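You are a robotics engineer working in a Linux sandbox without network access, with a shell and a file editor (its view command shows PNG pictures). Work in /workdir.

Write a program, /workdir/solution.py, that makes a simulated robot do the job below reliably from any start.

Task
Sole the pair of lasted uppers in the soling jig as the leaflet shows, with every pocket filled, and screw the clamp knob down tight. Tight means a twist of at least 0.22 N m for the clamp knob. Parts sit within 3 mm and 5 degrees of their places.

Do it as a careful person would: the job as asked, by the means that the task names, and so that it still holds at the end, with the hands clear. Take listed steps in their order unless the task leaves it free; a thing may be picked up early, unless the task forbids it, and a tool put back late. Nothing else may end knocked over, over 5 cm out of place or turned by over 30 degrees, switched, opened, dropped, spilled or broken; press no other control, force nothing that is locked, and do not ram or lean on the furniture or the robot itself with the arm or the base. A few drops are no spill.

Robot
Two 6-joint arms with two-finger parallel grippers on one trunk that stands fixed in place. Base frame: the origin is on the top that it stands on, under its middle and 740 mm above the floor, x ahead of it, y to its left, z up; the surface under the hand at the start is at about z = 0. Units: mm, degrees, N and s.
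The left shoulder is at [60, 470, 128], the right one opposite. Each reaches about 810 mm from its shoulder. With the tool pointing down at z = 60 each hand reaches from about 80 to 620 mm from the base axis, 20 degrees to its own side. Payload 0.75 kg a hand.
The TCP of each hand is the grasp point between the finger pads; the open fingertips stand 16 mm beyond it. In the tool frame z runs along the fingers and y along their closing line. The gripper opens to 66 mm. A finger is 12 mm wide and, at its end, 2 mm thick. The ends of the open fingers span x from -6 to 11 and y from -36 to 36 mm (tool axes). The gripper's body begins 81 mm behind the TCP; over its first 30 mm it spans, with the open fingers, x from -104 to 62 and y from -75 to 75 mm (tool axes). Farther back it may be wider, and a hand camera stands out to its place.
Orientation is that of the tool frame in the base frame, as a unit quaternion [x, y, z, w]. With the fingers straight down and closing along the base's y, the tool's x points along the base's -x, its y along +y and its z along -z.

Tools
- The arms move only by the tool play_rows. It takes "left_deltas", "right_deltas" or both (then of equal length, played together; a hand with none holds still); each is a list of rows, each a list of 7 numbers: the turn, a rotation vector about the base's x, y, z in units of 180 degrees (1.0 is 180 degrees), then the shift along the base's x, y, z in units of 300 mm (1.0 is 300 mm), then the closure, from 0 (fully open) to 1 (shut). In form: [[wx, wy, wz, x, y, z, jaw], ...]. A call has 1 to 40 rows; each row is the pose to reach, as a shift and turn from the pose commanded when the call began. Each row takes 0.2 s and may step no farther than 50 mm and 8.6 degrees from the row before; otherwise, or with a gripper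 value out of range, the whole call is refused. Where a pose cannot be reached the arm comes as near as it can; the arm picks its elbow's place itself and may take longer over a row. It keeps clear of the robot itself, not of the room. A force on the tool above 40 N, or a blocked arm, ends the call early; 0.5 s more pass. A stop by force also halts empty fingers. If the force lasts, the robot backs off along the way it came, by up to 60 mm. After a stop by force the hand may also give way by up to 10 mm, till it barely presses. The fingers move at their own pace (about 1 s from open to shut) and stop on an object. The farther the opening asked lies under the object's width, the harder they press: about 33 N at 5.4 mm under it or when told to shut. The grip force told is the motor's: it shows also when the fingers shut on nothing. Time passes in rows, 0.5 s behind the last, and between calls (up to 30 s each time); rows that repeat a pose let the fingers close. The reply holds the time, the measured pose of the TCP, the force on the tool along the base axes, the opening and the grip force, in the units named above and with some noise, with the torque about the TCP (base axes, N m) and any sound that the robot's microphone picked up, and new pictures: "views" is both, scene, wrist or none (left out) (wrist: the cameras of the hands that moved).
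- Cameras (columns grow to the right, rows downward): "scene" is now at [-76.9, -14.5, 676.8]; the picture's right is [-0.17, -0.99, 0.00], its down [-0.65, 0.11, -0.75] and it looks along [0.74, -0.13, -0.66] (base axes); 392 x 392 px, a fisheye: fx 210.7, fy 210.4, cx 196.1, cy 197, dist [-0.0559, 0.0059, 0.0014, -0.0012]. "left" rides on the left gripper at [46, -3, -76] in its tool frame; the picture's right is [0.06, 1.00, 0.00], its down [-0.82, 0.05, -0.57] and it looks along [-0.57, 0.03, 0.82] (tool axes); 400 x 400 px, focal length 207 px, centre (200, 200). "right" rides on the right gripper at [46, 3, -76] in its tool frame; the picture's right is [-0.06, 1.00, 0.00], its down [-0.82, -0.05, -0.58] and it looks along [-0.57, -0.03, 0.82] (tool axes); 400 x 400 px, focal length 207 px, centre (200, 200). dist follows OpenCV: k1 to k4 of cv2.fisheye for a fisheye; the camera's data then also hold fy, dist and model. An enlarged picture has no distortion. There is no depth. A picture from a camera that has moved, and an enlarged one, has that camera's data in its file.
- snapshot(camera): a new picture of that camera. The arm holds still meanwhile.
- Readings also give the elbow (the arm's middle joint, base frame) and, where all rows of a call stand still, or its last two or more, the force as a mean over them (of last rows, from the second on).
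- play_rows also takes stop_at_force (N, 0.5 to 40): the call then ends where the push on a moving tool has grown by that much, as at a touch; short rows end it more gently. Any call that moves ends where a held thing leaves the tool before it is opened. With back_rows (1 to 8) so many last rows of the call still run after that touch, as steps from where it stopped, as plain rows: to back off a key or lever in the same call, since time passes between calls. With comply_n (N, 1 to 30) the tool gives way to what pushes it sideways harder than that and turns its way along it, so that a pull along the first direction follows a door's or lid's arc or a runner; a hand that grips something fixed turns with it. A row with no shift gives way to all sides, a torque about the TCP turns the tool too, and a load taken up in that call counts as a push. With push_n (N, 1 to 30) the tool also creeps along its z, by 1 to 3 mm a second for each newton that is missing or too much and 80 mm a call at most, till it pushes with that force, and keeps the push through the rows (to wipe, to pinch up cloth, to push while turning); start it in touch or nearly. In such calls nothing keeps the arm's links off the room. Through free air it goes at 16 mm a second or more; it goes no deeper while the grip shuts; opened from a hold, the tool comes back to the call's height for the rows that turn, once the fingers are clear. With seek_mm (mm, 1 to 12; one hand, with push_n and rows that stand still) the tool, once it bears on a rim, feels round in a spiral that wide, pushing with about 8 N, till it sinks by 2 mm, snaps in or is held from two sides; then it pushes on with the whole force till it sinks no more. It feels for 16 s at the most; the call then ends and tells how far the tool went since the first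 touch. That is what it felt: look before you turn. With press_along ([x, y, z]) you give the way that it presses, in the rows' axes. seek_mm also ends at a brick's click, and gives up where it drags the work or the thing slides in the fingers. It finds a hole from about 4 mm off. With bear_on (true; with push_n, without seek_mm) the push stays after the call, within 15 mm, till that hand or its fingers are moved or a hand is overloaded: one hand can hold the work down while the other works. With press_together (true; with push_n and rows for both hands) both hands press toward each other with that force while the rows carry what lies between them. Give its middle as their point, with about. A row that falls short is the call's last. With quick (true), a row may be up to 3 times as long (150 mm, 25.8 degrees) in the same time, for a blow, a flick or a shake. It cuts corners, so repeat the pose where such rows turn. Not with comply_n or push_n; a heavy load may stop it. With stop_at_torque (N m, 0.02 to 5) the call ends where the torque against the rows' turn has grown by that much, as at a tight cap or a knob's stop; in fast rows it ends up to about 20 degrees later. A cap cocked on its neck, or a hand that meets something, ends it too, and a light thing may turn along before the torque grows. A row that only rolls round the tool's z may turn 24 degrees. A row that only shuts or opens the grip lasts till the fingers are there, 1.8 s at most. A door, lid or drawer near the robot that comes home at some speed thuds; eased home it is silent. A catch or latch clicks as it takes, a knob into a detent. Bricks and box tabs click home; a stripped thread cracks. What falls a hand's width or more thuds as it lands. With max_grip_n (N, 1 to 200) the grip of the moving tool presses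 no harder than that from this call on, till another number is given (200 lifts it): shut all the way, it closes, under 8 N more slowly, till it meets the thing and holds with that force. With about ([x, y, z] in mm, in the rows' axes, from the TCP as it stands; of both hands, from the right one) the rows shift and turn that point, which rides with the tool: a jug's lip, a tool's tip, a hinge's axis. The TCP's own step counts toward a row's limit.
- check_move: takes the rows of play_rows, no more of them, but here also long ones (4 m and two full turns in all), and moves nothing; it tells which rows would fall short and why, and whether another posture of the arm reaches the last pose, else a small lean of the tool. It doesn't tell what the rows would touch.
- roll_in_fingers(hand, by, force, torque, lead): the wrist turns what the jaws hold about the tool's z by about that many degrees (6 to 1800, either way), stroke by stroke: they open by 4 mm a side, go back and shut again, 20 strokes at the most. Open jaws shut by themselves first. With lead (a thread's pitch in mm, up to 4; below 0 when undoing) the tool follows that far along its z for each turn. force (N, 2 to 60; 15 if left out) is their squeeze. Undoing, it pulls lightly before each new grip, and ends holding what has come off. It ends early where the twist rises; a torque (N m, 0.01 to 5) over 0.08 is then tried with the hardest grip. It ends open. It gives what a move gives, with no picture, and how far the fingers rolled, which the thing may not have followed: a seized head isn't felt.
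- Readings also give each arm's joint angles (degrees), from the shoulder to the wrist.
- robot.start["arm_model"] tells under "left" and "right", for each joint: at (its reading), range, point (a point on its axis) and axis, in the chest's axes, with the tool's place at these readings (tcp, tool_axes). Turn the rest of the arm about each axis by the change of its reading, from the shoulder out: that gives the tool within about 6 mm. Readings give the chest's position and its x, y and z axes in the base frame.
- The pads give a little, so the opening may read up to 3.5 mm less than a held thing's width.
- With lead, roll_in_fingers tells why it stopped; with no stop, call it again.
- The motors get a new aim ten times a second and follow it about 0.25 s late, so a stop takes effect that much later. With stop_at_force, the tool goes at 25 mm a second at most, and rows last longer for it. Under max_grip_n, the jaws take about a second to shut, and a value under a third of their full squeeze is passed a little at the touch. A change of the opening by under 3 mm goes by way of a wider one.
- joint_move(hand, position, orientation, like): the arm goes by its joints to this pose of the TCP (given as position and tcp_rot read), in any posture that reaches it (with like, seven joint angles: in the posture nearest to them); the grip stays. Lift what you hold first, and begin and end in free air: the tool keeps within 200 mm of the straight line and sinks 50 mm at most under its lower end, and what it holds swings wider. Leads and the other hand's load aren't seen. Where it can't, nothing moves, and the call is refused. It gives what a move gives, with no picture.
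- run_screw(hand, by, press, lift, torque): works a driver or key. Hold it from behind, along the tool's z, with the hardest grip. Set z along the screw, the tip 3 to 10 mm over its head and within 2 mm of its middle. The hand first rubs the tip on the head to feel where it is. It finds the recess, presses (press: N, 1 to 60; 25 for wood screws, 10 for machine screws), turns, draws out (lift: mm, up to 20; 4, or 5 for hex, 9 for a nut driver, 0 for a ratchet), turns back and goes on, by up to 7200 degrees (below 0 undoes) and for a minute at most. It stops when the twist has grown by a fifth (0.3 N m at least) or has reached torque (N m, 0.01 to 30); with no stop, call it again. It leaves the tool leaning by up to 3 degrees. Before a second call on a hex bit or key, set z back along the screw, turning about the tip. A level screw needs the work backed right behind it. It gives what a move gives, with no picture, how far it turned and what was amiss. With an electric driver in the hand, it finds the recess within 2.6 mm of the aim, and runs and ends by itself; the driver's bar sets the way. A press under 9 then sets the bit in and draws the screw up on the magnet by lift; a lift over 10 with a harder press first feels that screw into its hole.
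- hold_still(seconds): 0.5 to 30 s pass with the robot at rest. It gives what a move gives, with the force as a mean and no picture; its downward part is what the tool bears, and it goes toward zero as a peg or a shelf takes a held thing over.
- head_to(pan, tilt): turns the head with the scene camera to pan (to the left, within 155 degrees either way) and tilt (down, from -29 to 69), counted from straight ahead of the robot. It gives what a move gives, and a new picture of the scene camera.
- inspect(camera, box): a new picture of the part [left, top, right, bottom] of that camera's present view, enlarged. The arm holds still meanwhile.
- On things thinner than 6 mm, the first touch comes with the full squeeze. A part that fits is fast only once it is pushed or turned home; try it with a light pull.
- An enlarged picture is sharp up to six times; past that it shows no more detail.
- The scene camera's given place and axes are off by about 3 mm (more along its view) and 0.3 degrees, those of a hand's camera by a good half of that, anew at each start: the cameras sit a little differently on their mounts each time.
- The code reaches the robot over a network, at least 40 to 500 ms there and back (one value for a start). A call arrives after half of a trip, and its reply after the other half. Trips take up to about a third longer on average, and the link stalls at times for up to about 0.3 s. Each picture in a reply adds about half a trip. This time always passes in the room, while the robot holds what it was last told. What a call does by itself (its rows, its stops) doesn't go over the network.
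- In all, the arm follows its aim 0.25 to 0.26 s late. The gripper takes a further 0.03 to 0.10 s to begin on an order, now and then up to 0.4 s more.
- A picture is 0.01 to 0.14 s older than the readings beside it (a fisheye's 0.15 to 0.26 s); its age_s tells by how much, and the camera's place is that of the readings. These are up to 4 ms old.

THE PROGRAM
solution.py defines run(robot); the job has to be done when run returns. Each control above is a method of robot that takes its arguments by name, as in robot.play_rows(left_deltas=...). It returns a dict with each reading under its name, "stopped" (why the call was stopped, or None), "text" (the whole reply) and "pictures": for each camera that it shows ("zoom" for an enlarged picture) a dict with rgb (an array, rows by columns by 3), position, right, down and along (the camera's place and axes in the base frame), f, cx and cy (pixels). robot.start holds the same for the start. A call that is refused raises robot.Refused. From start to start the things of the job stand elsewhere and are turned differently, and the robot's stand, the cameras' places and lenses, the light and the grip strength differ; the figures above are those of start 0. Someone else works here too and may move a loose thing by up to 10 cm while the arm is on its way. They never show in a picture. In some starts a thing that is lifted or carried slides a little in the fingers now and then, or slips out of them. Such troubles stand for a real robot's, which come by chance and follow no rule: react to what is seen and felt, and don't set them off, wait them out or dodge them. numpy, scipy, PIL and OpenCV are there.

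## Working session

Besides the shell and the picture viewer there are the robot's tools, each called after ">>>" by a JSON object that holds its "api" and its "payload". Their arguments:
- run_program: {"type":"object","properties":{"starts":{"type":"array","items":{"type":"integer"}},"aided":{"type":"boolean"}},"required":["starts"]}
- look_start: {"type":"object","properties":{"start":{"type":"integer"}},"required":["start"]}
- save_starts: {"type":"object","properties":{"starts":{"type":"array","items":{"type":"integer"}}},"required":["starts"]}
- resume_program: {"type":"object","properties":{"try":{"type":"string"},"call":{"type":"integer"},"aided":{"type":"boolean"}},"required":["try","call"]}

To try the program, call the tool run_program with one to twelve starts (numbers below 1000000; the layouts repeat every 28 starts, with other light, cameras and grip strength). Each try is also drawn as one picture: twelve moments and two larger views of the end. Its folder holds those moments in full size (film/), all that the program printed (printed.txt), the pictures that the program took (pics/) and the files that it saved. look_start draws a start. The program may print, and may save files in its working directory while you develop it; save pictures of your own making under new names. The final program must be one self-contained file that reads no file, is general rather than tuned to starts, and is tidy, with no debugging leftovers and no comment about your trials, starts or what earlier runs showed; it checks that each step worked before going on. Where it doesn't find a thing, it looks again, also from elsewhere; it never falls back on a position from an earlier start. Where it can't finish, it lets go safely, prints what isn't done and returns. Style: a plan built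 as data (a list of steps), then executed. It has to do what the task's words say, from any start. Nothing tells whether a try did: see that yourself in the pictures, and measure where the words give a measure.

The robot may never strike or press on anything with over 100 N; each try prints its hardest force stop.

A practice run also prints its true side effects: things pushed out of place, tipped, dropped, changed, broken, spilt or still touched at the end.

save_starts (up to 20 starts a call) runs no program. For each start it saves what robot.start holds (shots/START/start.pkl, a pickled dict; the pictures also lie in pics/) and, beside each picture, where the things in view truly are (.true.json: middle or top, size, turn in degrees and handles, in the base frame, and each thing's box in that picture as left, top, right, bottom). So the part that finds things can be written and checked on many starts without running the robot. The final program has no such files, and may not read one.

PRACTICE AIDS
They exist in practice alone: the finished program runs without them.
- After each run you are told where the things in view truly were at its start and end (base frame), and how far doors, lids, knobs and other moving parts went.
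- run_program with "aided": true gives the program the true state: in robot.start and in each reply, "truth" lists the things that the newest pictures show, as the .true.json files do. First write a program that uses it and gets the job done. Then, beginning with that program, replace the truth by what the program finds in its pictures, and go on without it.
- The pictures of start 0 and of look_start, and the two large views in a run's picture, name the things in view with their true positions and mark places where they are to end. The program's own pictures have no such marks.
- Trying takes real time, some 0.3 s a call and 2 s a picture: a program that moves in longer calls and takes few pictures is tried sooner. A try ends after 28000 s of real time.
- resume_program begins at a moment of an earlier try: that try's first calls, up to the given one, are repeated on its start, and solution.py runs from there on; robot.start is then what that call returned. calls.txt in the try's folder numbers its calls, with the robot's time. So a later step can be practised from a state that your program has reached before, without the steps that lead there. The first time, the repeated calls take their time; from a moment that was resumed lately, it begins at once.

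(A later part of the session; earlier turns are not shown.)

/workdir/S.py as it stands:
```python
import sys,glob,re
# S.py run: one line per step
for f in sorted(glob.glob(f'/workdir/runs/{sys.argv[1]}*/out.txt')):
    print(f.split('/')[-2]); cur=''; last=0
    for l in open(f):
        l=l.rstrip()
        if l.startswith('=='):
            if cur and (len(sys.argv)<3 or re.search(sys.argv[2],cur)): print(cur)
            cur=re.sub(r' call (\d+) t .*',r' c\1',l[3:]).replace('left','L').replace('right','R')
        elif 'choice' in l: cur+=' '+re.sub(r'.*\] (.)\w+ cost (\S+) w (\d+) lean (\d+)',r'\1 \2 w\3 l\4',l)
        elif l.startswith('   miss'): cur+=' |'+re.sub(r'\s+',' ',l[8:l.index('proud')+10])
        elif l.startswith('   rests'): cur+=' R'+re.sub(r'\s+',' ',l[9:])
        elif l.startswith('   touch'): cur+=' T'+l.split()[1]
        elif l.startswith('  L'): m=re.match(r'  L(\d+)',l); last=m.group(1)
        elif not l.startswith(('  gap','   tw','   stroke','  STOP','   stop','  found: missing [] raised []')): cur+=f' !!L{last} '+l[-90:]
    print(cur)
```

>>> {"api": "run_program", "payload": {"starts": [29,30,31,32,34,39,41,44,56,58,59,60]}}

```text
start 29: the program ran to its end; ended at 1943 s after 746 calls; force stops 0; side effects: none; picture: runs/040_start29/film.png
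truly, at the start (base frame, mm): left outsole middle [437.0, 174.0, 5.0], turned 0.0 degrees; left midsole middle [450.0, 265.0, 11.0], turned 6.0 degrees; lasted left upper middle [526.0, 411.0, 41.0], turned -76.0 degrees; cushion pad middle [509.0, 118.0, 5.0], turned 97.0 degrees; heel light middle [199.0, 309.0, 5.0], turned -7.0 degrees; arch shank middle [328.0, 321.0, 5.0], turned 180.0 degrees; press cap middle [162.0, 135.0, 9.0], turned 4.0 degrees; right outsole middle [375.0, -211.0, 5.0], turned -16.0 degrees; right midsole middle [455.0, -340.0, 11.0], turned -9.0 degrees; lasted right upper middle [383.0, -440.0, 41.0], turned 10.0 degrees; cushion pad middle [298.0, -350.0, 5.0], turned -120.0 degrees; cushion pad middle [327.0, -309.0, 5.0], turned -79.0 degrees; press cap middle [296.0, 254.0, 9.0], turned -125.0 degrees; press bar middle [560.0, -499.0, 6.0], turned -175.0 degrees; clamp knob middle [250.0, 22.0, 9.0], turned -79.0 degrees; soling leaflet middle [636.0, -48.0, 133.0], turned -88.0 degrees
truly, at the end (base frame, mm): left outsole middle [412.0, 41.0, 16.0], turned 0.0 degrees; left midsole middle [411.0, 41.0, 27.0], turned 0.0 degrees; lasted left upper middle [410.0, 41.0, 73.0], turned 0.0 degrees; press cap middle [370.0, -80.0, 115.0], turned -180.0 degrees; right midsole middle [413.0, -80.0, 27.0], turned -1.0 degrees; lasted right upper middle [413.0, -80.0, 73.0], turned -1.0 degrees; press bar middle [369.0, -20.0, 131.0], turned -90.0 degrees; clamp knob middle [368.0, -20.0, 146.0], turned -153.0 degrees
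right arch shank: the arch shank is not where it should be
right arch shank: no grip fitted the arch shank where it lay
right heel light: the heel light does not go into its place
left inner pad: the fingers did not close on the cushion pad
left inner pad: the fingers did not close on the cushion pad
left inner pad: test: lost in the pocket
tightening: the move ended early: the arm fell short
END calls 746 t 1942.9 real 3347

start 30: the program ran to its end; ended at 1652 s after 593 calls; force stops 0; side effects: none; picture: runs/040_start30/film.png
truly, at the start (base frame, mm): left outsole middle [357.0, 174.0, 5.0], turned -10.0 degrees; left midsole middle [524.0, 284.0, 11.0], turned -8.0 degrees; lasted left upper middle [535.0, 418.0, 41.0], turned 123.0 degrees; cushion pad middle [340.0, 476.0, 5.0], turned -36.0 degrees; cushion pad middle [183.0, 222.0, 5.0], turned -51.0 degrees; cushion pad middle [392.0, 409.0, 5.0], turned 59.0 degrees; heel light middle [196.0, 339.0, 5.0], turned -18.0 degrees; arch shank middle [317.0, 310.0, 5.0], turned 154.0 degrees; press cap middle [133.0, 100.0, 9.0], turned 84.0 degrees; right outsole middle [437.0, -202.0, 5.0], turned 7.0 degrees; right midsole middle [620.0, -347.0, 11.0], turned -136.0 degrees; lasted right upper middle [448.0, -308.0, 41.0], turned -173.0 degrees; cushion pad middle [280.0, 24.0, 5.0], turned 161.0 degrees; cushion pad middle [246.0, -315.0, 5.0], turned -111.0 degrees; arch shank middle [311.0, -249.0, 5.0], turned -56.0 degrees; press cap middle [213.0, 115.0, 9.0], turned 135.0 degrees
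truly, at the end (base frame, mm): left midsole middle [412.0, 40.0, 27.0], turned 1.0 degrees; lasted left upper middle [411.0, 40.0, 73.0], turned 0.0 degrees; press cap middle [369.0, -81.0, 115.0], turned 0.0 degrees; right outsole middle [412.0, -81.0, 16.0], turned -1.0 degrees; right midsole middle [412.0, -81.0, 27.0], turned -1.0 degrees; lasted right upper middle [412.0, -80.0, 73.0], turned -1.0 degrees; press cap middle [367.0, 42.0, 116.0], turned 0.0 degrees; press bar middle [369.0, -21.0, 131.0], turned -89.0 degrees; clamp knob middle [368.0, -20.0, 146.0], turned -63.0 degrees
left inner pad: test: lost in the pocket
right outer pad: the move ended early: the arm fell short
right inner pad: the move ended early: the arm fell short
END calls 593 t 1651.4 real 2900

start 31: the program ran to its end; ended at 1747 s after 632 calls; force stops 0; side effects: none; picture: runs/040_start31/film.png
truly, at the start (base frame, mm): left outsole middle [418.0, 160.0, 5.0], turned 174.0 degrees; left midsole middle [552.0, 296.0, 11.0], turned 150.0 degrees; lasted left upper middle [437.0, 443.0, 41.0], turned -11.0 degrees; cushion pad middle [185.0, 79.0, 5.0], turned 48.0 degrees; cushion pad middle [259.0, 430.0, 5.0], turned -128.0 degrees; heel light middle [275.0, 129.0, 5.0], turned 158.0 degrees; arch shank middle [252.0, 13.0, 5.0], turned -132.0 degrees; press cap middle [329.0, 248.0, 9.0], turned -133.0 degrees; right outsole middle [361.0, -235.0, 5.0], turned 22.0 degrees; right midsole middle [505.0, -372.0, 11.0], turned 2.0 degrees; lasted right upper middle [89.0, -291.0, 41.0], turned 177.0 degrees; cushion pad middle [491.0, -218.0, 5.0], turned -96.0 degrees; cushion pad middle [187.0, -129.0, 5.0], turned 74.0 degrees; cushion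 pad middle [605.0, -446.0, 5.0], turned 29.0 degrees; press cap middle [371.0, -411.0, 9.0], turned -28.0 degrees; press bar middle [662.0, -330.0, 6.0], turned -89.0 degrees
truly, at the end (base frame, mm): left midsole middle [413.0, 40.0, 27.0], turned 0.0 degrees; lasted left upper middle [413.0, 40.0, 73.0], turned 0.0 degrees; press cap middle [370.0, 40.0, 116.0], turned 0.0 degrees; right midsole middle [413.0, -80.0, 27.0], turned 0.0 degrees; lasted right upper middle [413.0, -79.0, 73.0], turned -1.0 degrees; press cap middle [370.0, -80.0, 115.0], turned -179.0 degrees; press bar middle [369.0, -20.0, 131.0], turned -90.0 degrees; clamp knob middle [369.0, -20.0, 146.0], turned -41.0 degrees
left inner pad: test: lost in the pocket
press bar: the fingers did not close on the press bar
press bar: the move ended early: stopped in row 4 (right hand): the held thing left the tool; the commanded pose is now the measured one
press bar: the fingers did not close on the press bar
press bar: no grip fitted the press bar where it lay
END calls 632 t 1746.5 real 3077

start 32: the program ran to its end; ended at 1882 s after 654 calls; force stops 0; side effects: none; picture: runs/040_start32/film.png
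truly, at the start (base frame, mm): left outsole middle [305.0, 215.0, 5.0], turned 3.0 degrees; left midsole middle [518.0, 320.0, 11.0], turned 7.0 degrees; lasted left upper middle [441.0, 485.0, 41.0], turned 55.0 degrees; cushion pad middle [271.0, 333.0, 5.0], turned 1.0 degrees; cushion pad middle [206.0, 151.0, 5.0], turned 17.0 degrees; heel light middle [206.0, 419.0, 5.0], turned -94.0 degrees; arch shank middle [260.0, 398.0, 5.0], turned 26.0 degrees; press cap middle [192.0, -54.0, 9.0], turned 90.0 degrees; right outsole middle [345.0, -178.0, 5.0], turned 0.0 degrees; right midsole middle [361.0, -289.0, 11.0], turned 5.0 degrees; lasted right upper middle [315.0, -445.0, 41.0], turned -66.0 degrees; cushion pad middle [348.0, -115.0, 5.0], turned 154.0 degrees; arch shank middle [549.0, -294.0, 5.0], turned 36.0 degrees; press cap middle [215.0, -140.0, 9.0], turned -149.0 degrees; press bar middle [609.0, -279.0, 6.0], turned 89.0 degrees; clamp knob middle [130.0, 339.0, 9.0], turned -82.0 degrees
truly, at the end (base frame, mm): left outsole middle [362.0, 90.0, 16.0], turned 0.0 degrees; left midsole middle [362.0, 90.0, 27.0], turned 0.0 degrees; lasted left upper middle [362.0, 89.0, 73.0], turned 0.0 degrees; press cap middle [319.0, 90.0, 115.0], turned -179.0 degrees; right midsole middle [363.0, -30.0, 27.0], turned 0.0 degrees; lasted right upper middle [363.0, -30.0, 73.0], turned 0.0 degrees; press cap middle [320.0, -31.0, 116.0], turned 2.0 degrees; press bar middle [318.0, 30.0, 131.0], turned 91.0 degrees; clamp knob middle [318.0, 30.0, 146.0], turned -47.0 degrees; left cavity frame middle [388.0, -789.0, 14.0], turned -90.0 degrees
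left inner pad: test: lost in the pocket
left inner pad: the cushion pad is not where it should be
left inner pad: the cushion pad is not where it should be
left inner pad: the cushion pad is not where it should be
left inner pad: the cushion pad is not where it should be
right heel pad: the cushion pad is not where it should be
END calls 654 t 1881.8 real 3290

start 34: the program ran to its end; ended at 1788 s after 673 calls; force stops 0; side effects: none; picture: runs/040_start34/film.png
truly, at the start (base frame, mm): left outsole middle [442.0, 165.0, 5.0], turned 6.0 degrees; left midsole middle [569.0, 321.0, 11.0], turned -75.0 degrees; lasted left upper middle [279.0, 453.0, 41.0], turned 140.0 degrees; cushion pad middle [477.0, 242.0, 5.0], turned 165.0 degrees; cushion pad middle [250.0, -2.0, 5.0], turned -168.0 degrees; cushion pad middle [405.0, 242.0, 5.0], turned 37.0 degrees; heel light middle [364.0, 275.0, 5.0], turned -159.0 degrees; arch shank middle [423.0, 484.0, 5.0], turned -24.0 degrees; press cap middle [231.0, 272.0, 9.0], turned 103.0 degrees; right outsole middle [431.0, -219.0, 5.0], turned -6.0 degrees; right midsole middle [445.0, -309.0, 11.0], turned -1.0 degrees; lasted right upper middle [482.0, -508.0, 41.0], turned 35.0 degrees; cushion pad middle [348.0, -400.0, 5.0], turned 130.0 degrees; heel light middle [231.0, -456.0, 5.0], turned -170.0 degrees; arch shank middle [169.0, -336.0, 5.0], turned -163.0 degrees; press cap middle [297.0, -303.0, 9.0], turned -65.0 degrees
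truly, at the end (base frame, mm): left outsole middle [412.0, 40.0, 16.0], turned 0.0 degrees; left midsole middle [413.0, 40.0, 27.0], turned 0.0 degrees; lasted left upper middle [412.0, 39.0, 73.0], turned 0.0 degrees; press cap middle [368.0, 40.0, 116.0], turned 0.0 degrees; right outsole middle [412.0, -81.0, 16.0], turned 0.0 degrees; right midsole middle [412.0, -80.0, 27.0], turned 0.0 degrees; lasted right upper middle [411.0, -80.0, 73.0], turned 0.0 degrees; press cap middle [368.0, -81.0, 115.0], turned 1.0 degrees; press bar middle [369.0, -20.0, 131.0], turned -90.0 degrees; clamp knob middle [369.0, -20.0, 146.0], turned 128.0 degrees
left outsole: the left outsole is not where it should be
left inner pad: test: lost in the pocket
right outer pad: the cushion pad has swung in the fingers
left upper: the lasted left upper is not down in its place
END calls 673 t 1787.6 real 3374

start 39: the program ran to its end; ended at 2061 s after 684 calls; force stops 0; side effects: none; picture: runs/040_start39/film.png
truly, at the start (base frame, mm): left outsole middle [396.0, 86.0, 5.0], turned 180.0 degrees; left midsole middle [494.0, 204.0, 11.0], turned 168.0 degrees; lasted left upper middle [287.0, 230.0, 41.0], turned -100.0 degrees; cushion pad middle [302.0, 428.0, 5.0], turned -166.0 degrees; heel light middle [233.0, -27.0, 5.0], turned 132.0 degrees; arch shank middle [81.0, 201.0, 5.0], turned 92.0 degrees; press cap middle [52.0, 107.0, 9.0], turned 26.0 degrees; right outsole middle [381.0, -243.0, 5.0], turned 1.0 degrees; right midsole middle [354.0, -344.0, 11.0], turned 4.0 degrees; lasted right upper middle [459.0, -521.0, 41.0], turned 108.0 degrees; cushion pad middle [257.0, -407.0, 5.0], turned 5.0 degrees; cushion pad middle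 [237.0, -292.0, 5.0], turned -72.0 degrees; heel light middle [25.0, -305.0, 5.0], turned -88.0 degrees; arch shank middle [48.0, -199.0, 5.0], turned 139.0 degrees; press cap middle [260.0, -475.0, 9.0], turned 24.0 degrees; press bar middle [591.0, -434.0, 6.0], turned -39.0 degrees
truly, at the end (base frame, mm): left outsole middle [363.0, -10.0, 16.0], turned 0.0 degrees; left midsole middle [363.0, -10.0, 27.0], turned 1.0 degrees; lasted left upper middle [363.0, -11.0, 73.0], turned 1.0 degrees; press cap middle [321.0, -11.0, 116.0], turned -1.0 degrees; right outsole middle [363.0, -131.0, 16.0], turned -1.0 degrees; right midsole middle [363.0, -131.0, 27.0], turned -1.0 degrees; lasted right upper middle [362.0, -130.0, 73.0], turned -1.0 degrees; press bar middle [318.0, -70.0, 130.0], turned -91.0 degrees; clamp knob middle [319.0, -70.0, 145.0], turned 61.0 degrees
left arch shank: the arch shank is not where it should be
right arch shank: the arch shank has swung in the fingers
right arch shank: the arch shank has swung in the fingers
left inner pad: test: lost in the pocket
left upper: the lasted left upper is not down in its place
END calls 684 t 2060.5 real 3761

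start 41: the program ran to its end; ended at 1975 s after 808 calls; force stops 0; side effects: none; picture: runs/040_start41/film.png
truly, at the start (base frame, mm): left outsole middle [441.0, 166.0, 5.0], turned -6.0 degrees; left midsole middle [145.0, 333.0, 11.0], turned -150.0 degrees; lasted left upper middle [610.0, 380.0, 41.0], turned 90.0 degrees; cushion pad middle [237.0, 96.0, 5.0], turned 78.0 degrees; cushion pad middle [323.0, 190.0, 5.0], turned -132.0 degrees; heel light middle [550.0, 381.0, 5.0], turned 66.0 degrees; arch shank middle [374.0, 332.0, 5.0], turned 152.0 degrees; press cap middle [220.0, -59.0, 9.0], turned 5.0 degrees; right outsole middle [629.0, -354.0, 5.0], turned 112.0 degrees; right midsole middle [431.0, -285.0, 11.0], turned 2.0 degrees; lasted right upper middle [490.0, -456.0, 41.0], turned 69.0 degrees; cushion pad middle [219.0, -256.0, 5.0], turned -173.0 degrees; cushion pad middle [378.0, -405.0, 5.0], turned -149.0 degrees; cushion pad middle [405.0, -448.0, 5.0], turned 98.0 degrees; press cap middle [272.0, -199.0, 9.0], turned -54.0 degrees; press bar middle [316.0, -343.0, 6.0], turned -92.0 degrees
truly, at the end (base frame, mm): left midsole middle [411.0, 40.0, 27.0], turned 0.0 degrees; lasted left upper middle [411.0, 40.0, 73.0], turned 0.0 degrees; press cap middle [367.0, 41.0, 115.0], turned 1.0 degrees; right outsole middle [413.0, -80.0, 16.0], turned 0.0 degrees; right midsole middle [413.0, -80.0, 27.0], turned 0.0 degrees; lasted right upper middle [413.0, -79.0, 73.0], turned 0.0 degrees; press bar middle [368.0, -20.0, 131.0], turned 91.0 degrees; clamp knob middle [369.0, -20.0, 145.0], turned -46.0 degrees
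right outsole: the right outsole is not where it should be
left midsole: the move ended early: the arm fell short
left inner pad: test: lost in the pocket
END calls 808 t 1974.8 real 3562

start 44: the program ran to its end; ended at 1646 s after 571 calls; force stops 0; side effects: none; picture: runs/040_start44/film.png
truly, at the start (base frame, mm): left outsole middle [369.0, 214.0, 5.0], turned -1.0 degrees; left midsole middle [529.0, 328.0, 11.0], turned 87.0 degrees; lasted left upper middle [244.0, 507.0, 41.0], turned -171.0 degrees; cushion pad middle [168.0, 137.0, 5.0], turned -136.0 degrees; cushion pad middle [192.0, 288.0, 5.0], turned -179.0 degrees; heel light middle [257.0, 313.0, 5.0], turned 99.0 degrees; arch shank middle [265.0, 399.0, 5.0], turned 149.0 degrees; press cap middle [237.0, 203.0, 9.0], turned 83.0 degrees; right outsole middle [339.0, -169.0, 5.0], turned -4.0 degrees; right midsole middle [400.0, -293.0, 11.0], turned 16.0 degrees; lasted right upper middle [314.0, -422.0, 41.0], turned 21.0 degrees; cushion pad middle [220.0, -36.0, 5.0], turned 123.0 degrees; cushion pad middle [142.0, -40.0, 5.0], turned -43.0 degrees; heel light middle [168.0, 8.0, 5.0], turned -147.0 degrees; arch shank middle [191.0, -351.0, 5.0], turned 47.0 degrees; press cap middle [66.0, -217.0, 9.0], turned -94.0 degrees
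truly, at the end (base frame, mm): left outsole middle [363.0, 91.0, 17.0], turned 0.0 degrees; left midsole middle [363.0, 91.0, 27.0], turned 0.0 degrees; lasted left upper middle [363.0, 91.0, 73.0], turned -1.0 degrees; press cap middle [319.0, 93.0, 116.0], turned -1.0 degrees; right midsole middle [363.0, -30.0, 27.0], turned 0.0 degrees; lasted right upper middle [363.0, -29.0, 73.0], turned -1.0 degrees; press cap middle [320.0, -30.0, 115.0], turned 1.0 degrees; press bar middle [319.0, 30.0, 131.0], turned -90.0 degrees; clamp knob middle [318.0, 30.0, 146.0], turned 83.0 degrees; left cavity frame middle [388.0, -789.0, 14.0], turned -90.0 degrees
right arch shank: the arch shank has swung in the fingers
left inner pad: test: lost in the pocket
END calls 571 t 1646.1 real 2951

start 56: the program ran to its end; ended at 1556 s after 583 calls; force stops 0; side effects: none; picture: runs/040_start56/film.png
truly, at the start (base frame, mm): left outsole middle [169.0, 303.0, 5.0], turned -84.0 degrees; left midsole middle [506.0, 463.0, 11.0], turned 35.0 degrees; lasted left upper middle [311.0, 294.0, 41.0], turned 77.0 degrees; cushion pad middle [321.0, 474.0, 5.0], turned -79.0 degrees; heel light middle [445.0, 204.0, 5.0], turned 13.0 degrees; arch shank middle [293.0, 429.0, 5.0], turned 92.0 degrees; press cap middle [174.0, 69.0, 9.0], turned -106.0 degrees; right outsole middle [348.0, -154.0, 5.0], turned 8.0 degrees; right midsole middle [380.0, -260.0, 11.0], turned 15.0 degrees; lasted right upper middle [318.0, -397.0, 41.0], turned -4.0 degrees; cushion pad middle [249.0, -297.0, 5.0], turned 46.0 degrees; heel light middle [233.0, -208.0, 5.0], turned 122.0 degrees; arch shank middle [271.0, -474.0, 5.0], turned -98.0 degrees; press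 cap middle [125.0, -168.0, 9.0], turned 60.0 degrees; press bar middle [575.0, -226.0, 6.0], turned -160.0 degrees; clamp knob middle [225.0, -149.0, 9.0], turned 78.0 degrees
truly, at the end (base frame, mm): left outsole middle [363.0, 90.0, 16.0], turned 0.0 degrees; left midsole middle [363.0, 90.0, 27.0], turned 0.0 degrees; lasted left upper middle [363.0, 89.0, 73.0], turned 1.0 degrees; press cap middle [320.0, 89.0, 116.0], turned -180.0 degrees; right outsole middle [363.0, -30.0, 16.0], turned 0.0 degrees; right midsole middle [363.0, -30.0, 27.0], turned 0.0 degrees; lasted right upper middle [362.0, -30.0, 73.0], turned 0.0 degrees; press cap middle [319.0, -32.0, 115.0], turned -179.0 degrees; press bar middle [319.0, 30.0, 131.0], turned -90.0 degrees; clamp knob middle [318.0, 30.0, 146.0], turned -81.0 degrees; left cavity frame middle [388.0, -789.0, 14.0], turned -90.0 degrees
left inner pad: test: lost in the pocket
right upper: the move ended early: stopped in row 9 (right hand): the held thing left the tool; the commanded pose is now the measured one
END calls 583 t 1556.3 real 2914

start 58: the program ran to its end; ended at 1531 s after 593 calls; force stops 0; side effects: none; picture: runs/040_start58/film.png
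truly, at the start (base frame, mm): left outsole middle [357.0, 174.0, 5.0], turned -10.0 degrees; left midsole middle [524.0, 284.0, 11.0], turned -8.0 degrees; lasted left upper middle [535.0, 418.0, 41.0], turned 123.0 degrees; cushion pad middle [183.0, 222.0, 5.0], turned -51.0 degrees; cushion pad middle [392.0, 409.0, 5.0], turned 59.0 degrees; heel light middle [196.0, 339.0, 5.0], turned -18.0 degrees; arch shank middle [317.0, 310.0, 5.0], turned 154.0 degrees; press cap middle [133.0, 100.0, 9.0], turned 84.0 degrees; right outsole middle [437.0, -202.0, 5.0], turned 7.0 degrees; right midsole middle [620.0, -347.0, 11.0], turned -136.0 degrees; lasted right upper middle [448.0, -308.0, 41.0], turned -173.0 degrees; cushion pad middle [280.0, 24.0, 5.0], turned 161.0 degrees; cushion pad middle [246.0, -315.0, 5.0], turned -111.0 degrees; arch shank middle [311.0, -249.0, 5.0], turned -56.0 degrees; press cap middle [213.0, 115.0, 9.0], turned 135.0 degrees; press bar middle [436.0, -511.0, 6.0], turned -11.0 degrees
truly, at the end (base frame, mm): left midsole middle [413.0, 40.0, 27.0], turned 0.0 degrees; lasted left upper middle [413.0, 39.0, 73.0], turned 0.0 degrees; press cap middle [370.0, -81.0, 115.0], turned 0.0 degrees; right outsole middle [413.0, -80.0, 16.0], turned 0.0 degrees; right midsole middle [413.0, -80.0, 27.0], turned 0.0 degrees; lasted right upper middle [413.0, -80.0, 73.0], turned -1.0 degrees; press cap middle [370.0, 39.0, 116.0], turned 0.0 degrees; press bar middle [369.0, -20.0, 131.0], turned -90.0 degrees; clamp knob middle [368.0, -20.0, 146.0], turned -138.0 degrees
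left inner pad: test: lost in the pocket
END calls 593 t 1530.5 real 3003

start 59: the program ran to its end; ended at 1642 s after 558 calls; force stops 0; side effects: none; picture: runs/040_start59/film.png
truly, at the start (base frame, mm): left outsole middle [418.0, 160.0, 5.0], turned 174.0 degrees; left midsole middle [552.0, 296.0, 11.0], turned 150.0 degrees; lasted left upper middle [437.0, 443.0, 41.0], turned -11.0 degrees; cushion pad middle [185.0, 79.0, 5.0], turned 48.0 degrees; cushion pad middle [259.0, 430.0, 5.0], turned -128.0 degrees; heel light middle [275.0, 129.0, 5.0], turned 158.0 degrees; arch shank middle [252.0, 13.0, 5.0], turned -132.0 degrees; press cap middle [329.0, 248.0, 9.0], turned -133.0 degrees; right outsole middle [361.0, -235.0, 5.0], turned 22.0 degrees; right midsole middle [505.0, -372.0, 11.0], turned 2.0 degrees; lasted right upper middle [89.0, -291.0, 41.0], turned 177.0 degrees; cushion pad middle [491.0, -218.0, 5.0], turned -96.0 degrees; cushion pad middle [187.0, -129.0, 5.0], turned 74.0 degrees; cushion pad middle [605.0, -446.0, 5.0], turned 29.0 degrees; press cap middle [371.0, -411.0, 9.0], turned -28.0 degrees; press bar middle [662.0, -330.0, 6.0], turned -89.0 degrees
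truly, at the end (base frame, mm): left midsole middle [412.0, 40.0, 27.0], turned 0.0 degrees; lasted left upper middle [411.0, 40.0, 73.0], turned 0.0 degrees; press cap middle [367.0, 41.0, 116.0], turned 180.0 degrees; right midsole middle [413.0, -80.0, 27.0], turned 0.0 degrees; lasted right upper middle [412.0, -80.0, 73.0], turned 0.0 degrees; press cap middle [368.0, -81.0, 115.0], turned -180.0 degrees; press bar middle [369.0, -20.0, 131.0], turned -90.0 degrees; clamp knob middle [369.0, -20.0, 146.0], turned -84.0 degrees
left inner pad: test: lost in the pocket
END calls 558 t 1641.7 real 3038

start 60: the program ran to its end; ended at 1438 s after 552 calls; force stops 0; side effects: none; picture: runs/040_start60/film.png
truly, at the start (base frame, mm): left outsole middle [305.0, 215.0, 5.0], turned 3.0 degrees; left midsole middle [518.0, 320.0, 11.0], turned 7.0 degrees; lasted left upper middle [441.0, 485.0, 41.0], turned 55.0 degrees; cushion pad middle [271.0, 333.0, 5.0], turned 1.0 degrees; cushion pad middle [206.0, 151.0, 5.0], turned 17.0 degrees; heel light middle [206.0, 419.0, 5.0], turned -94.0 degrees; arch shank middle [260.0, 398.0, 5.0], turned 26.0 degrees; press cap middle [192.0, -54.0, 9.0], turned 90.0 degrees; right outsole middle [345.0, -178.0, 5.0], turned 0.0 degrees; right midsole middle [361.0, -289.0, 11.0], turned 5.0 degrees; lasted right upper middle [315.0, -445.0, 41.0], turned -66.0 degrees; cushion pad middle [194.0, 1.0, 5.0], turned -75.0 degrees; cushion pad middle [348.0, -115.0, 5.0], turned 154.0 degrees; heel light middle [114.0, -6.0, 5.0], turned -151.0 degrees; arch shank middle [549.0, -294.0, 5.0], turned 36.0 degrees; press cap middle [215.0, -140.0, 9.0], turned -149.0 degrees
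truly, at the end (base frame, mm): left outsole middle [363.0, 90.0, 16.0], turned 0.0 degrees; left midsole middle [363.0, 90.0, 27.0], turned 0.0 degrees; lasted left upper middle [363.0, 90.0, 73.0], turned 1.0 degrees; press cap middle [319.0, 90.0, 115.0], turned -179.0 degrees; right midsole middle [362.0, -32.0, 27.0], turned 0.0 degrees; lasted right upper middle [362.0, -32.0, 73.0], turned 1.0 degrees; press cap middle [318.0, -34.0, 116.0], turned 1.0 degrees; press bar middle [318.0, 30.0, 130.0], turned 91.0 degrees; clamp knob middle [319.0, 30.0, 145.0], turned -3.0 degrees; left cavity frame middle [388.0, -789.0, 14.0], turned -90.0 degrees
left outsole: the left outsole is not where it should be
left inner pad: test: lost in the pocket
END calls 552 t 1437.5 real 2794
```

```bash
cd /workdir; ls runs/040_start60 | grep -v "^L[0-9]" ; python S.py 040 '!!L' | grep -v "^tightening.*wrench left.*xxxx\|^checking" | grep -v "test: lost in the pocket$" | cut -c1-330 | head -90
```

```text
calls.txt
film
film.png
log.pkl
out.txt
pics
printed.txt
solution.py
040_start29
finding the things c0 !!L0   found: missing ['arch shank 5'] raised []
R arch shank c121 !!L44 right arch shank: the arch shank is not where it should be !!L44   found: missing ['arch shank 5'] raised []
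R arch shank c135 !!L46 right arch shank: no grip fitted the arch shank where it lay
R arch shank c151 !!L49   examined arch shank 5 [ 603.2 -292.3    0. ] 88 tilt 0.0 [1.   1.   0.1  0.05 0.05 1.  ] r 9.2 w14 l20 |[ 1.4 0.8 9.3 0.3 -0.4 0.1] proud 4.5  |[-0.2 -0. 6.2 0.4 0.2 0.2] proud 1.0  T0.5
R heel light c205 r 11.6 w26 l20 |[ 0.2 -0.8 7.7 -0.2 0.3 -0.3] proud 0.9  |[0.1 0.3 8.5 0.2 0. 0.1] proud 0.6  |[ 0.3 -0.4 9. -0.1 0.1 -0.2] proud 0.4  |[ 0.1 0. 9.1 -0.2 0.1 -0.2] proud 0.6  |[ 0.1 1.1 9.2 0.1 0. -0.1] proud 0.6  |[ 3.3 1.7 13.1 0.6 -0.2 -0.5] proud 4.5  |[-0.3 -0.3 9.3 -0.3 -0. -0.7] proud 0.8  |[-0.4 0.5 9.5
L inner pad c324 l 7.9 w18 l20 !!L133 left inner pad: the fingers did not close on the cushion pad
L inner pad c341 !!L142   examined cushion pad 13 [509.  115.9   0. ] -2 tilt 0.0 [1.   1.   0.1  0.05 0.05 1.  ] l 8.6 w18 l12 !!L144 left inner pad: the fingers did not close on the cushion pad
L inner pad c363 !!L149   examined cushion pad 13 [520.1 116.9   0. ] -5 tilt 0.0 [1.   1.   0.1  0.05 0.05 1.  ] l 6.4 w18 l6 |[ 0.5 -0.5 3.5 0.1 0. -0.2] proud -0.5 !!L162 left inner pad: test: lost in the pocket !!L162   found: missing [] raised [('cushion pad 13', 450.0, 27.0, 31.0)]
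L inner pad c394 !!L163    sunk? 1.05 T-1.5
tightening c579 !!L264   wrench right 0.0 !!L268    bar -0.1 [-41.   -0.9 125.1] !!L268 ar as the arm can: row 1 (row 1: the arm is stretched; short by 11.0 mm and 0.0 degrees)'] !!L268 tightening: the move ended early: the arm fell short
tightening c659 !!L268   wrench right 0.0 !!L272    bar -0.0 [-41.3  -1.1 125.2] !!L276    bar 0.0 [-41.2  -0.7 125.1] !!L280    bar 0.0 [-41.2  -0.7 125.1] !!L284    bar 0.0 [-41.2  -0.7 125.1] !!L288    bar 0.1 [-41.2  -0.7 125.1] !!L292    bar 0.1 [-41.3  -0.6 125. ] !!L296    bar 0.1 [-41.3  -0.7 125.1] !!L300    bar 0.1 [-4
040_start30
L inner pad c217 l 4.1 w18 l6 |[0.8 0.1 3.4 0.4 0.1 0.1] proud -1.1 !!L87 left inner pad: test: lost in the pocket !!L87   found: missing [] raised [('cushion pad 13', 449.0, 24.0, 31.0)]
L inner pad c241 !!L88    sunk? 0.99 T-1.0
R outer pad c281 r 5.8 w18 l12 !!L99 can: row 2 (row 2: the arm would meet the robot's body; short by 4.0 mm and 2.0 degrees)"] !!L99 right outer pad: the move ended early: the arm fell short
R outer pad c297 !!L99  examined cushion pad 12 [ 177.  -425.2    0. ] 1 tilt 0.0 [1.   1.   0.1  0.05 0.05 1.  ] r 4.6 w18 l0 |[ 1.3 -0.8 3.7 -0.2 -0.2 0.2] proud -1.7 T-1.8
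R inner pad c320 r 4.8 w18 l12 !!L108 can: row 3 (row 3: the arm would meet the robot's body; short by 3.0 mm and 0.0 degrees)"] !!L108 right inner pad: the move ended early: the arm fell short
R inner pad c337 !!L108 examined cushion pad 12 [ 176.9 -425.3    0. ] -4 tilt 0.0 [1.   1.   0.1  0.05 0.05 1.  ] r 5.5 w18 l20 |[ 0. -1.1 7.8 -0. 0.4 0.2] proud 0.7  |[ 0.5 -0.6 8.9 0.1 0.2 -0.1] proud 1.1  |[ 0.2 -0.5 9.6 -0.2 0.3 -0.2] proud 1.8  |[ 0. -0.7 8.7 0.2 0.3 0. ] proud 0.9  |[ 0.2 -0.6 8.8 -0.1 0.3 0.4] proud 0.6 
tightening c498 !!L203   wrench right 0.0 !!L207    bar -0.3 [-41.4  -0.6 125.2] !!L211    bar -0.4 [-41.5  -0.6 125.1] !!L215    bar -0.3 [-41.5  -0.7 125.1] !!L219    bar -0.3 [-41.4  -0.6 125.2] !!L223    bar -0.3 [-41.5  -0.7 125.2] !!L227    bar -0.7 [-41.2   1.5 125.2] !!L231    bar -0.4 [-41.5  -0.4 125.2] !!L235    bar -
040_start31
L inner pad c226 l 4.2 w18 l6 |[ 1.1 -1.1 4.1 0.2 -0.2 -0.3] proud 0.1  !!L105 left inner pad: test: lost in the pocket !!L105   found: missing ['cushion pad 13'] raised [] !!L105   found: missing ['cushion pad 13'] raised [] !!L106   found: missing ['cushion pad 13'] raised [] !!L107   found: missing [] raised [('cushion pad 13
L inner pad c261 !!L109    sunk? 0.87 T-1.3
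press bar c410 r 8.6 w28 l15 RELAY !!L190 press bar: the fingers did not close on the press bar
press bar c428 !!L195   examined press bar 18 [ 687.6 -331.2    0. ] 90 tilt 0.0 [1.   1.   0.1  0.05 0.05 1.  ] r 9.7 w28 l16 RELAY !!L199 w 4 (right hand): the held thing left the tool; the commanded pose is now the measured one
press bar c453 !!L203   examined press bar 18 [ 696.4 -332.4    0. ] 91 tilt 0.0 [1.   1.   0.1  0.05 0.05 1.  ] r 21.2 w28 l16 RELAY !!L209 press bar: the fingers did not close on the press bar
press bar c474 !!L212   examined press bar 18 [ 715.7 -335.6    0. ] 89 tilt 0.0 [1.   1.   0.1  0.05 0.05 1.  ] !!L213 press bar: no grip fitted the press bar where it lay
press bar c494 !!L218   examined press bar 18 [ 619.9 -333.7    0. ] 90 tilt 0.0 [1.   1.   0.1  0.05 0.05 1.  ] r 3.8 w28 l6 |[-0.2 -0.5 2.3 0.1 0.3 -0.4] proud 2.8  R[-0.3 -0.2 2.5 -0. 1.4 -0.5] 4.4
tightening c536 !!L246   wrench right 0.9999999999999002 !!L250    bar -0.3 [-41.9  -1.  125.2] !!L254    bar -0.3 [-41.9  -0.9 125.2] !!L258    bar -0.3 [-41.9  -0.9 125.2] !!L262    bar -0.3 [-41.8  -0.8 125.2] !!L266    bar -0.2 [-42.   -0.9 125.2] !!L270    bar -0.3 [-42.3  -0.4 125.2] !!L274    bar -0.3 [-41.7  -1.5 125.2] 
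040_start32
L inner pad c228 l 3.6 w18 l0 |[ 0.4 -0.7 3.1 0.3 0.1 -0.4] proud -0.9 !!L93 left inner pad: test: lost in the pocket !!L93   found: missing ['cushion pad 13'] raised [] !!L93   found: missing ['cushion pad 13'] raised [] !!L94   found: missing ['cushion pad 13'] raised []
L inner pad c261 !!L99   found: missing ['cushion pad 13'] raised [] !!L100 left inner pad: the cushion pad is not where it should be !!L100   found: missing ['cushion pad 13'] raised [] !!L100   found: missing ['cushion pad 13'] raised [] !!L101   found: missing ['cushion pad 13'] raised []
L inner pad c281 !!L109   found: missing ['cushion pad 13'] raised [] !!L110 left inner pad: the cushion pad is not where it should be !!L110   found: missing ['cushion pad 13'] raised [] !!L110   found: missing ['cushion pad 13'] raised [] !!L111   found: missing ['cushion pad 13'] raised []
L inner pad c303 !!L119   found: missing ['cushion pad 13'] raised [] !!L120 left inner pad: the cushion pad is not where it should be !!L120   found: missing ['cushion pad 13'] raised [] !!L120   found: missing ['cushion pad 13'] raised [] !!L121   found: missing ['cushion pad 13'] raised []
L inner pad c325 !!L132 examined cushion pad 13 [ 610.3 -359.2    6.2] -2 tilt 2.2 [1.28 1.08 1.09 5.   5.13 5.69] r 9.4 w18 l6 RELAY !!L138 left inner pad: the cushion pad is not where it should be !!L138   found: missing [] raised [('cushion pad 13', 402.0, 70.0, 32.0)]
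L inner pad c344 !!L139    sunk? 1.06 T-2.0
R heel pad c350 r 4.8 w18 l6 !!L143 right heel pad: the cushion pad is not where it should be
R heel pad c365 !!L146  examined cushion pad 10 [  42.7 -216.1    0. ] 1 tilt 0.0 [1.   1.   0.1  0.05 0.05 1.  ] r 4.7 w18 l12 |[ 1.3 -0.8 4.2 -0. -0.4 0.1] proud -0.4 T-1.2
tightening c559 !!L233   wrench left 0.0 !!L235    bar -0.1 [-40.6   0.2 124.9] !!L239    bar -0.1 [-40.7  -0.1 125. ] !!L243    bar -0.1 [-40.5  -0.3 125.1] !!L247    bar -0.1 [-40.5  -0.4 125.2] !!L251    bar -0.1 [-40.5  -0.5 125.3] !!L255    bar -0.1 [-40.6  -0.5 125.3] !!L259    bar -0.1 [-40.5  -0.6 125.4] !!L263    bar -0
040_start34
L outsole c30 l 3.2 w56 l0 !!L14 left outsole: the left outsole is not where it should be
L outsole c44 !!L17   examined left outsole 0 [406.5 150.8   0. ] 6 tilt 0.0 [1.   1.   0.1  0.05 0.05 1.  ] l 3.8 w56 l6 |[-1.1 -0.9 1.5 -0.4 1.3 -0.3] proud 3.4  |[-0.2 -0.5 0. 0. -0. -0.1] proud 0.1  R[-0.3 -0.4 0.2 0.7 -0.1 -0.2] 0.6
L inner pad c258 l 4.2 w18 l6 |[-2.9 0.9 8.6 -0.3 1.1 0. ] proud 5.2  |[ 0.7 1.3 2.8 0. -0.1 0. ] proud -0.3 !!L126 left inner pad: test: lost in the pocket !!L126   found: missing [] raised [('cushion pad 13', 440.0, 29.0, 31.0)]
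L inner pad c292 !!L127    sunk? 1.02 T-1.4
R outer pad c317 r 4.4 w18 l0 |[ 1.3 -0.7 2.9 -0.2 0. 0.3] proud -1.4 !!L147 right outer pad: the cushion pad has swung in the fingers
L upper c381 l 2.5 w18 l0 |[-0.5 -0.3 0.6 0. -0.7 0.3] proud 1.5  R[ 0.6 -0.2 2.6 -1.9 -1.3 0.2] 4.9 !!L177 left upper: the lasted left upper is not down in its place !!L177   found: missing [] raised [('lasted left upper 14', 360.0, 41.0, 33.0)]
L upper c408 !!L182 amined lasted left upper 14 [359.1  41.5  32.6] 0 tilt 2.3 [0.61 0.58 0.28 0.18 0.15 0.2 ] l 2.6 w18 l0 |[ 1.1 -1.6 4.9 0.1 -1.2 -0.4] proud 6.4  |[-0. 0.2 0.2 -0.1 0.1 0.5] proud 0.3  R[ 0.2 -0.3 0.8 -0.2 -0.4 0.2] 1.3
tightening c550 !!L266   wrench right 0.9999999999999002 !!L270    bar 0.1 [-41.3   0.1 125.1] !!L274    bar -0.0 [-41.8   0.6 125.1] !!L278    bar -0.2 [-41.5  -0.3 125.1] !!L282    bar -0.4 [-41.6  -0.7 125.1] !!L284    bar -0.3 [-41.4  -0.6 125.1] !!L288    bar -0.2 [-41.5  -1.  125.1] !!L292    bar -0.1 [-41.7   0.4 125.1] !
040_start39
L arch shank c116 l 3.0 w34 l0 !!L48 left arch shank: the arch shank is not where it should be
L arch shank c130 !!L51   examined arch shank 4 [-17.6 169.4   0. ] 98 tilt 0.0 [1.   1.   0.1  0.05 0.05 1.  ] l 3.1 w34 l6 |[ 0.5 -0.2 4.3 -0.1 0.2 0. ] proud 0.2  T-0.9
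R arch shank c158 r 2.4 w34 l0 |[ 0.5 -1.1 5. -0.2 -0. -0. ] proud -0.5 !!L71 right arch shank: the arch shank has swung in the fingers
R arch shank c186 r 2.6 w34 l0 |[ 0.1 0.4 5.3 0.1 -0.1 0. ] proud -0.3 !!L82 right arch shank: the arch shank has swung in the fingers
L inner pad c315 l 4.4 w18 l6 |[ 0.6 0.7 7.8 0.1 0.3 -0.1] proud 2.4  |[ 1.4 -0. 9.5 -0.2 0.1 -0.2] proud 4.9  |[ 0.7 -0.1 4.3 0. 0.2 -0.1] proud 0.2  !!L162 left inner pad: test: lost in the pocket !!L162   found: missing [] raised [('cushion pad 13', 389.0, -24.0, 32.0)]
L inner pad c348 !!L165    sunk? 0.77 T-1.8
L upper c412 l 2.6 w18 l0 |[ 3.3 0.7 7.6 -0.6 -0.4 0.5] proud 8.3  |[ 1.3 0.6 1.6 0.7 -0.8 -0.2] proud 2.6  R[ 0.9 -0. 2.1 -0.5 -1.5 0.6] 4.2 !!L208 left upper: the lasted left upper is not down in its place !!L208   found: missing [] raised [('lasted left upper 14', 314.0, -12.0, 33.0)]
L upper c444 !!L215 amined lasted left upper 14 [313.8 -11.8  32.7] 1 tilt 1.5 [0.59 0.58 0.26 0.24 0.14 0.23] r 2.7 w18 l0 |[ 0.8 0.2 -0.6 0. -0.2 0. ] proud -0.3 R[ 0.2 -0. -0.2 -0.4 -0.3 0.4] 0.3
R upper c469 !!L236  lasted right upper 15 [ 465.5 -562.7    0. ] 108 tilt 0.0 [1.   1.   0.1  0.05 0.05 1.  ] r 2.3 w18 l0 |[ 0.8 0.2 -0.8 0.3 -0.3 0.1] proud -0.3 R[ 0.2 0.5 -0.7 1.7 0.4 -0.5] 0.2
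tightening c571 !!L300   wrench right 0.0 !!L304    bar -0.2 [-41.2   0.5 124.8] !!L308    bar -0.3 [-41.3   0.7 124.7] !!L312    bar -0.3 [-41.4   0.7 124.7] !!L316    bar -0.3 [-41.4   0.7 124.7] !!L320    bar -0.3 [-41.3   0.6 124.7] !!L324    bar -0.3 [-41.4   0.7 124.7] !!L328    bar -0.3 [-41.4   0.7 124.7] !!L332    bar -
040_start41
R outsole c47 r 3.6 w56 l6 !!L22 right outsole: the right outsole is not where it should be
R outsole c61 !!L27 amined right outsole 1 [ 577.6 -394.5    0. ] 113 tilt 0.0 [1.   1.   0.1  0.05 0.05 1.  ] r 3.0 w56 l0 |[ 0. 0. -0.2 -0.2 -0.4 0.3] proud 0.4  R[ 0.1 -0.6 0. -0.1 -0.5 0.4] 0.7
L midsole c85 l 4.9 w58 l20 RELAY !!L35 can: row 2 (row 2: the arm would meet the robot's body; short by 3.0 mm and 0.0 degrees)"] !!L35 left midsole: the move ended early: the arm fell short
L midsole c188 !!L38  examined left midsole 2 [144.8 332.3   0. ] -150 tilt 0.0 [1.   1.   0.1  0.05 0.05 1.  ] l 6.6 w56 l8 RELAY l 3.1 w56 l0 |[-1.2 -1.8 -0.5 -0.3 -0.5 0.3] proud 0.2  R[-0.7 -1. 0.2 -0.2 -0.4 0.3] 0.8
L inner pad c486 l 4.2 w18 l6 |[0.5 0.4 6.3 0.4 0.2 0.2] proud 0.6  !!L155 left inner pad: test: lost in the pocket !!L155   found: missing [] raised [('cushion pad 13', 452.0, 27.0, 31.0)]
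L inner pad c510 !!L156    sunk? 0.91 T0.1
tightening c714 !!L297   wrench right 0.0 !!L301    bar 0.2 [-41.1  -0.4 124.7] !!L305    bar 0.1 [-40.9  -0.4 124.7] !!L309    bar 0.1 [-41.1  -0.2 124.7] !!L313    bar 0.1 [-41.3   0.1 124.7] !!L317    bar 0.1 [-41.3   0.  124.7] !!L321    bar 0.1 [-41.3   0.2 124.7] !!L325    bar 0.1 [-41.4   0.1 124.7] !!L329    bar 0.1 [-41
040_start44
R arch shank c124 r 3.0 w34 l0 |[ 0.9 1.5 4.6 -0.3 -0.1 -0. ] proud -0.3 !!L62 right arch shank: the arch shank has swung in the fingers
L inner pad c251 l 3.5 w18 l0 |[ 2.4 -0.1 3.2 0. -0.3 -0.4] proud -1.3 !!L114 left inner pad: test: lost in the pocket !!L114   found: missing [] raised [('cushion pad 13', 404.0, 77.0, 32.0)]
L inner pad c274 !!L115    sunk? 0.97 T-2.1
tightening c473 !!L228   wrench left 0.0 !!L232    bar -0.3 [-41.1  -0.6 124.7] !!L236    bar -0.4 [-41.   -0.6 124.8] !!L240    bar -0.4 [-41.1  -0.9 124.8] !!L244    bar -0.3 [-41.   -0.9 124.9] !!L248    bar -0.3 [-41.1  -0.9 124.9] !!L252    bar -0.3 [-41.1  -0.7 125. ] !!L256    bar -0.3 [-41.   -0.9 125. ] !!L260    bar -0
040_start56
L inner pad c233 l 3.8 w18 l6 |[ 0.3 0.6 2.8 0.1 -0. -0.3] proud -0.3 !!L91 left inner pad: test: lost in the pocket !!L91   found: missing [] raised [('cushion pad 13', 392.0, 79.0, 31.0)]
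L inner pad c263 !!L92    sunk? 1.05 T-1.1
R upper c350 r 2.5 w18 l0 !!L137 w 9 (right hand): the held thing left the tool; the commanded pose is now the measured one
R upper c374 !!L142  lasted right upper 15 [ 287.9 -322.5    0. ] -10 tilt 0.0 [1.   1.   0.1  0.05 0.05 1.  ] r 2.4 w18 l0 |[ 1.1 -0.6 -0.5 -0.1 0.2 -0. ] proud -0.2 R[-0.2 0.3 0.8 1. 1.1 -0.8] 2.3
tightening c481 !!L208   wrench left 0.0 !!L210    bar -0.4 [-41.3  -0.6 125.1] !!L212    bar -0.3 [-41.4  -0.5 125.2] !!L216    bar -0.5 [-41.5  -0.4 125.2] !!L218    bar -0.3 [-41.3  -0.5 125.3] !!L220    bar -0.4 [-41.3  -0.7 125.4] !!L224    bar -0.4 [-41.3  -0.7 125.4] !!L228    bar -0.4 [-41.3  -0.8 125.5] !!L232    bar -0
040_start58
L inner pad c231 l 4.1 w18 l6 |[-0. -0.5 6.2 -0.3 0.4 -0. ] proud 0.5  !!L90 left inner pad: test: lost in the pocket !!L90   found: missing [] raised [('cushion pad 13', 453.0, 30.0, 31.0)]
L inner pad c254 !!L91    sunk? 0.88 T-1.4
tightening c500 !!L221   wrench right 0.0 !!L225    bar 0.3 [-41.   -0.1 124.3] !!L229    bar 0.0 [-41.3  -0.  124.3] !!L233    bar 0.0 [-41.3  -0.1 124.3] !!L237    bar 0.0 [-41.4  -0.1 124.3] !!L241    bar 0.0 [-41.5  -0.2 124.3] !!L245    bar 0.0 [-41.4  -0.2 124.3] !!L249    bar 0.1 [-41.3  -0.2 124.4] !!L253    bar 0.0 [-41
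040_start59
L inner pad c228 l 4.1 w18 l6 |[ 0.4 -0.6 3.4 0.3 0.4 0.3] proud 0.3  !!L119 left inner pad: test: lost in the pocket !!L119   found: missing [] raised [('cushion pad 13', 453.0, 25.0, 32.0)]
L inner pad c256 !!L120    sunk? 1.06 T-1.3
tightening c455 !!L243   wrench right 0.0 !!L247    bar -0.3 [-41.7  -0.7 125. ] !!L251    bar -0.2 [-42.   -0.9 125. ] !!L255    bar -0.4 [-41.7   0.1 125. ] !!L259    bar -0.2 [-42.    0.3 125. ] !!L263    bar -0.3 [-42.    0.5 125. ] !!L267    bar -0.3 [-42.   -0.7 125. ] !!L271    bar -0.3 [-42.   -0.7 125. ] !!L275    bar -
040_start60
L outsole c30 l 2.7 w56 l6 !!L14 left outsole: the left outsole is not where it should be
L outsole c44 !!L21   examined left outsole 0 [358.  210.6   0. ] 3 tilt 0.0 [1.   1.   0.1  0.05 0.05 1.  ] l 2.7 w56 l0 |[ 0.5 -0.4 -0.4 -0.2 -0.2 0.1] proud -0.0 R[ 0.4 -0.5 -0.3 -0.3 -0.3 0.1] 0.2
L inner pad c248 l 3.5 w18 l0 |[-0.1 0.2 5. -0. -0.3 -0.1] proud 0.1  !!L114 left inner pad: test: lost in the pocket !!L114   found: missing [] raised [('cushion pad 13', 403.0, 77.0, 32.0)]
```

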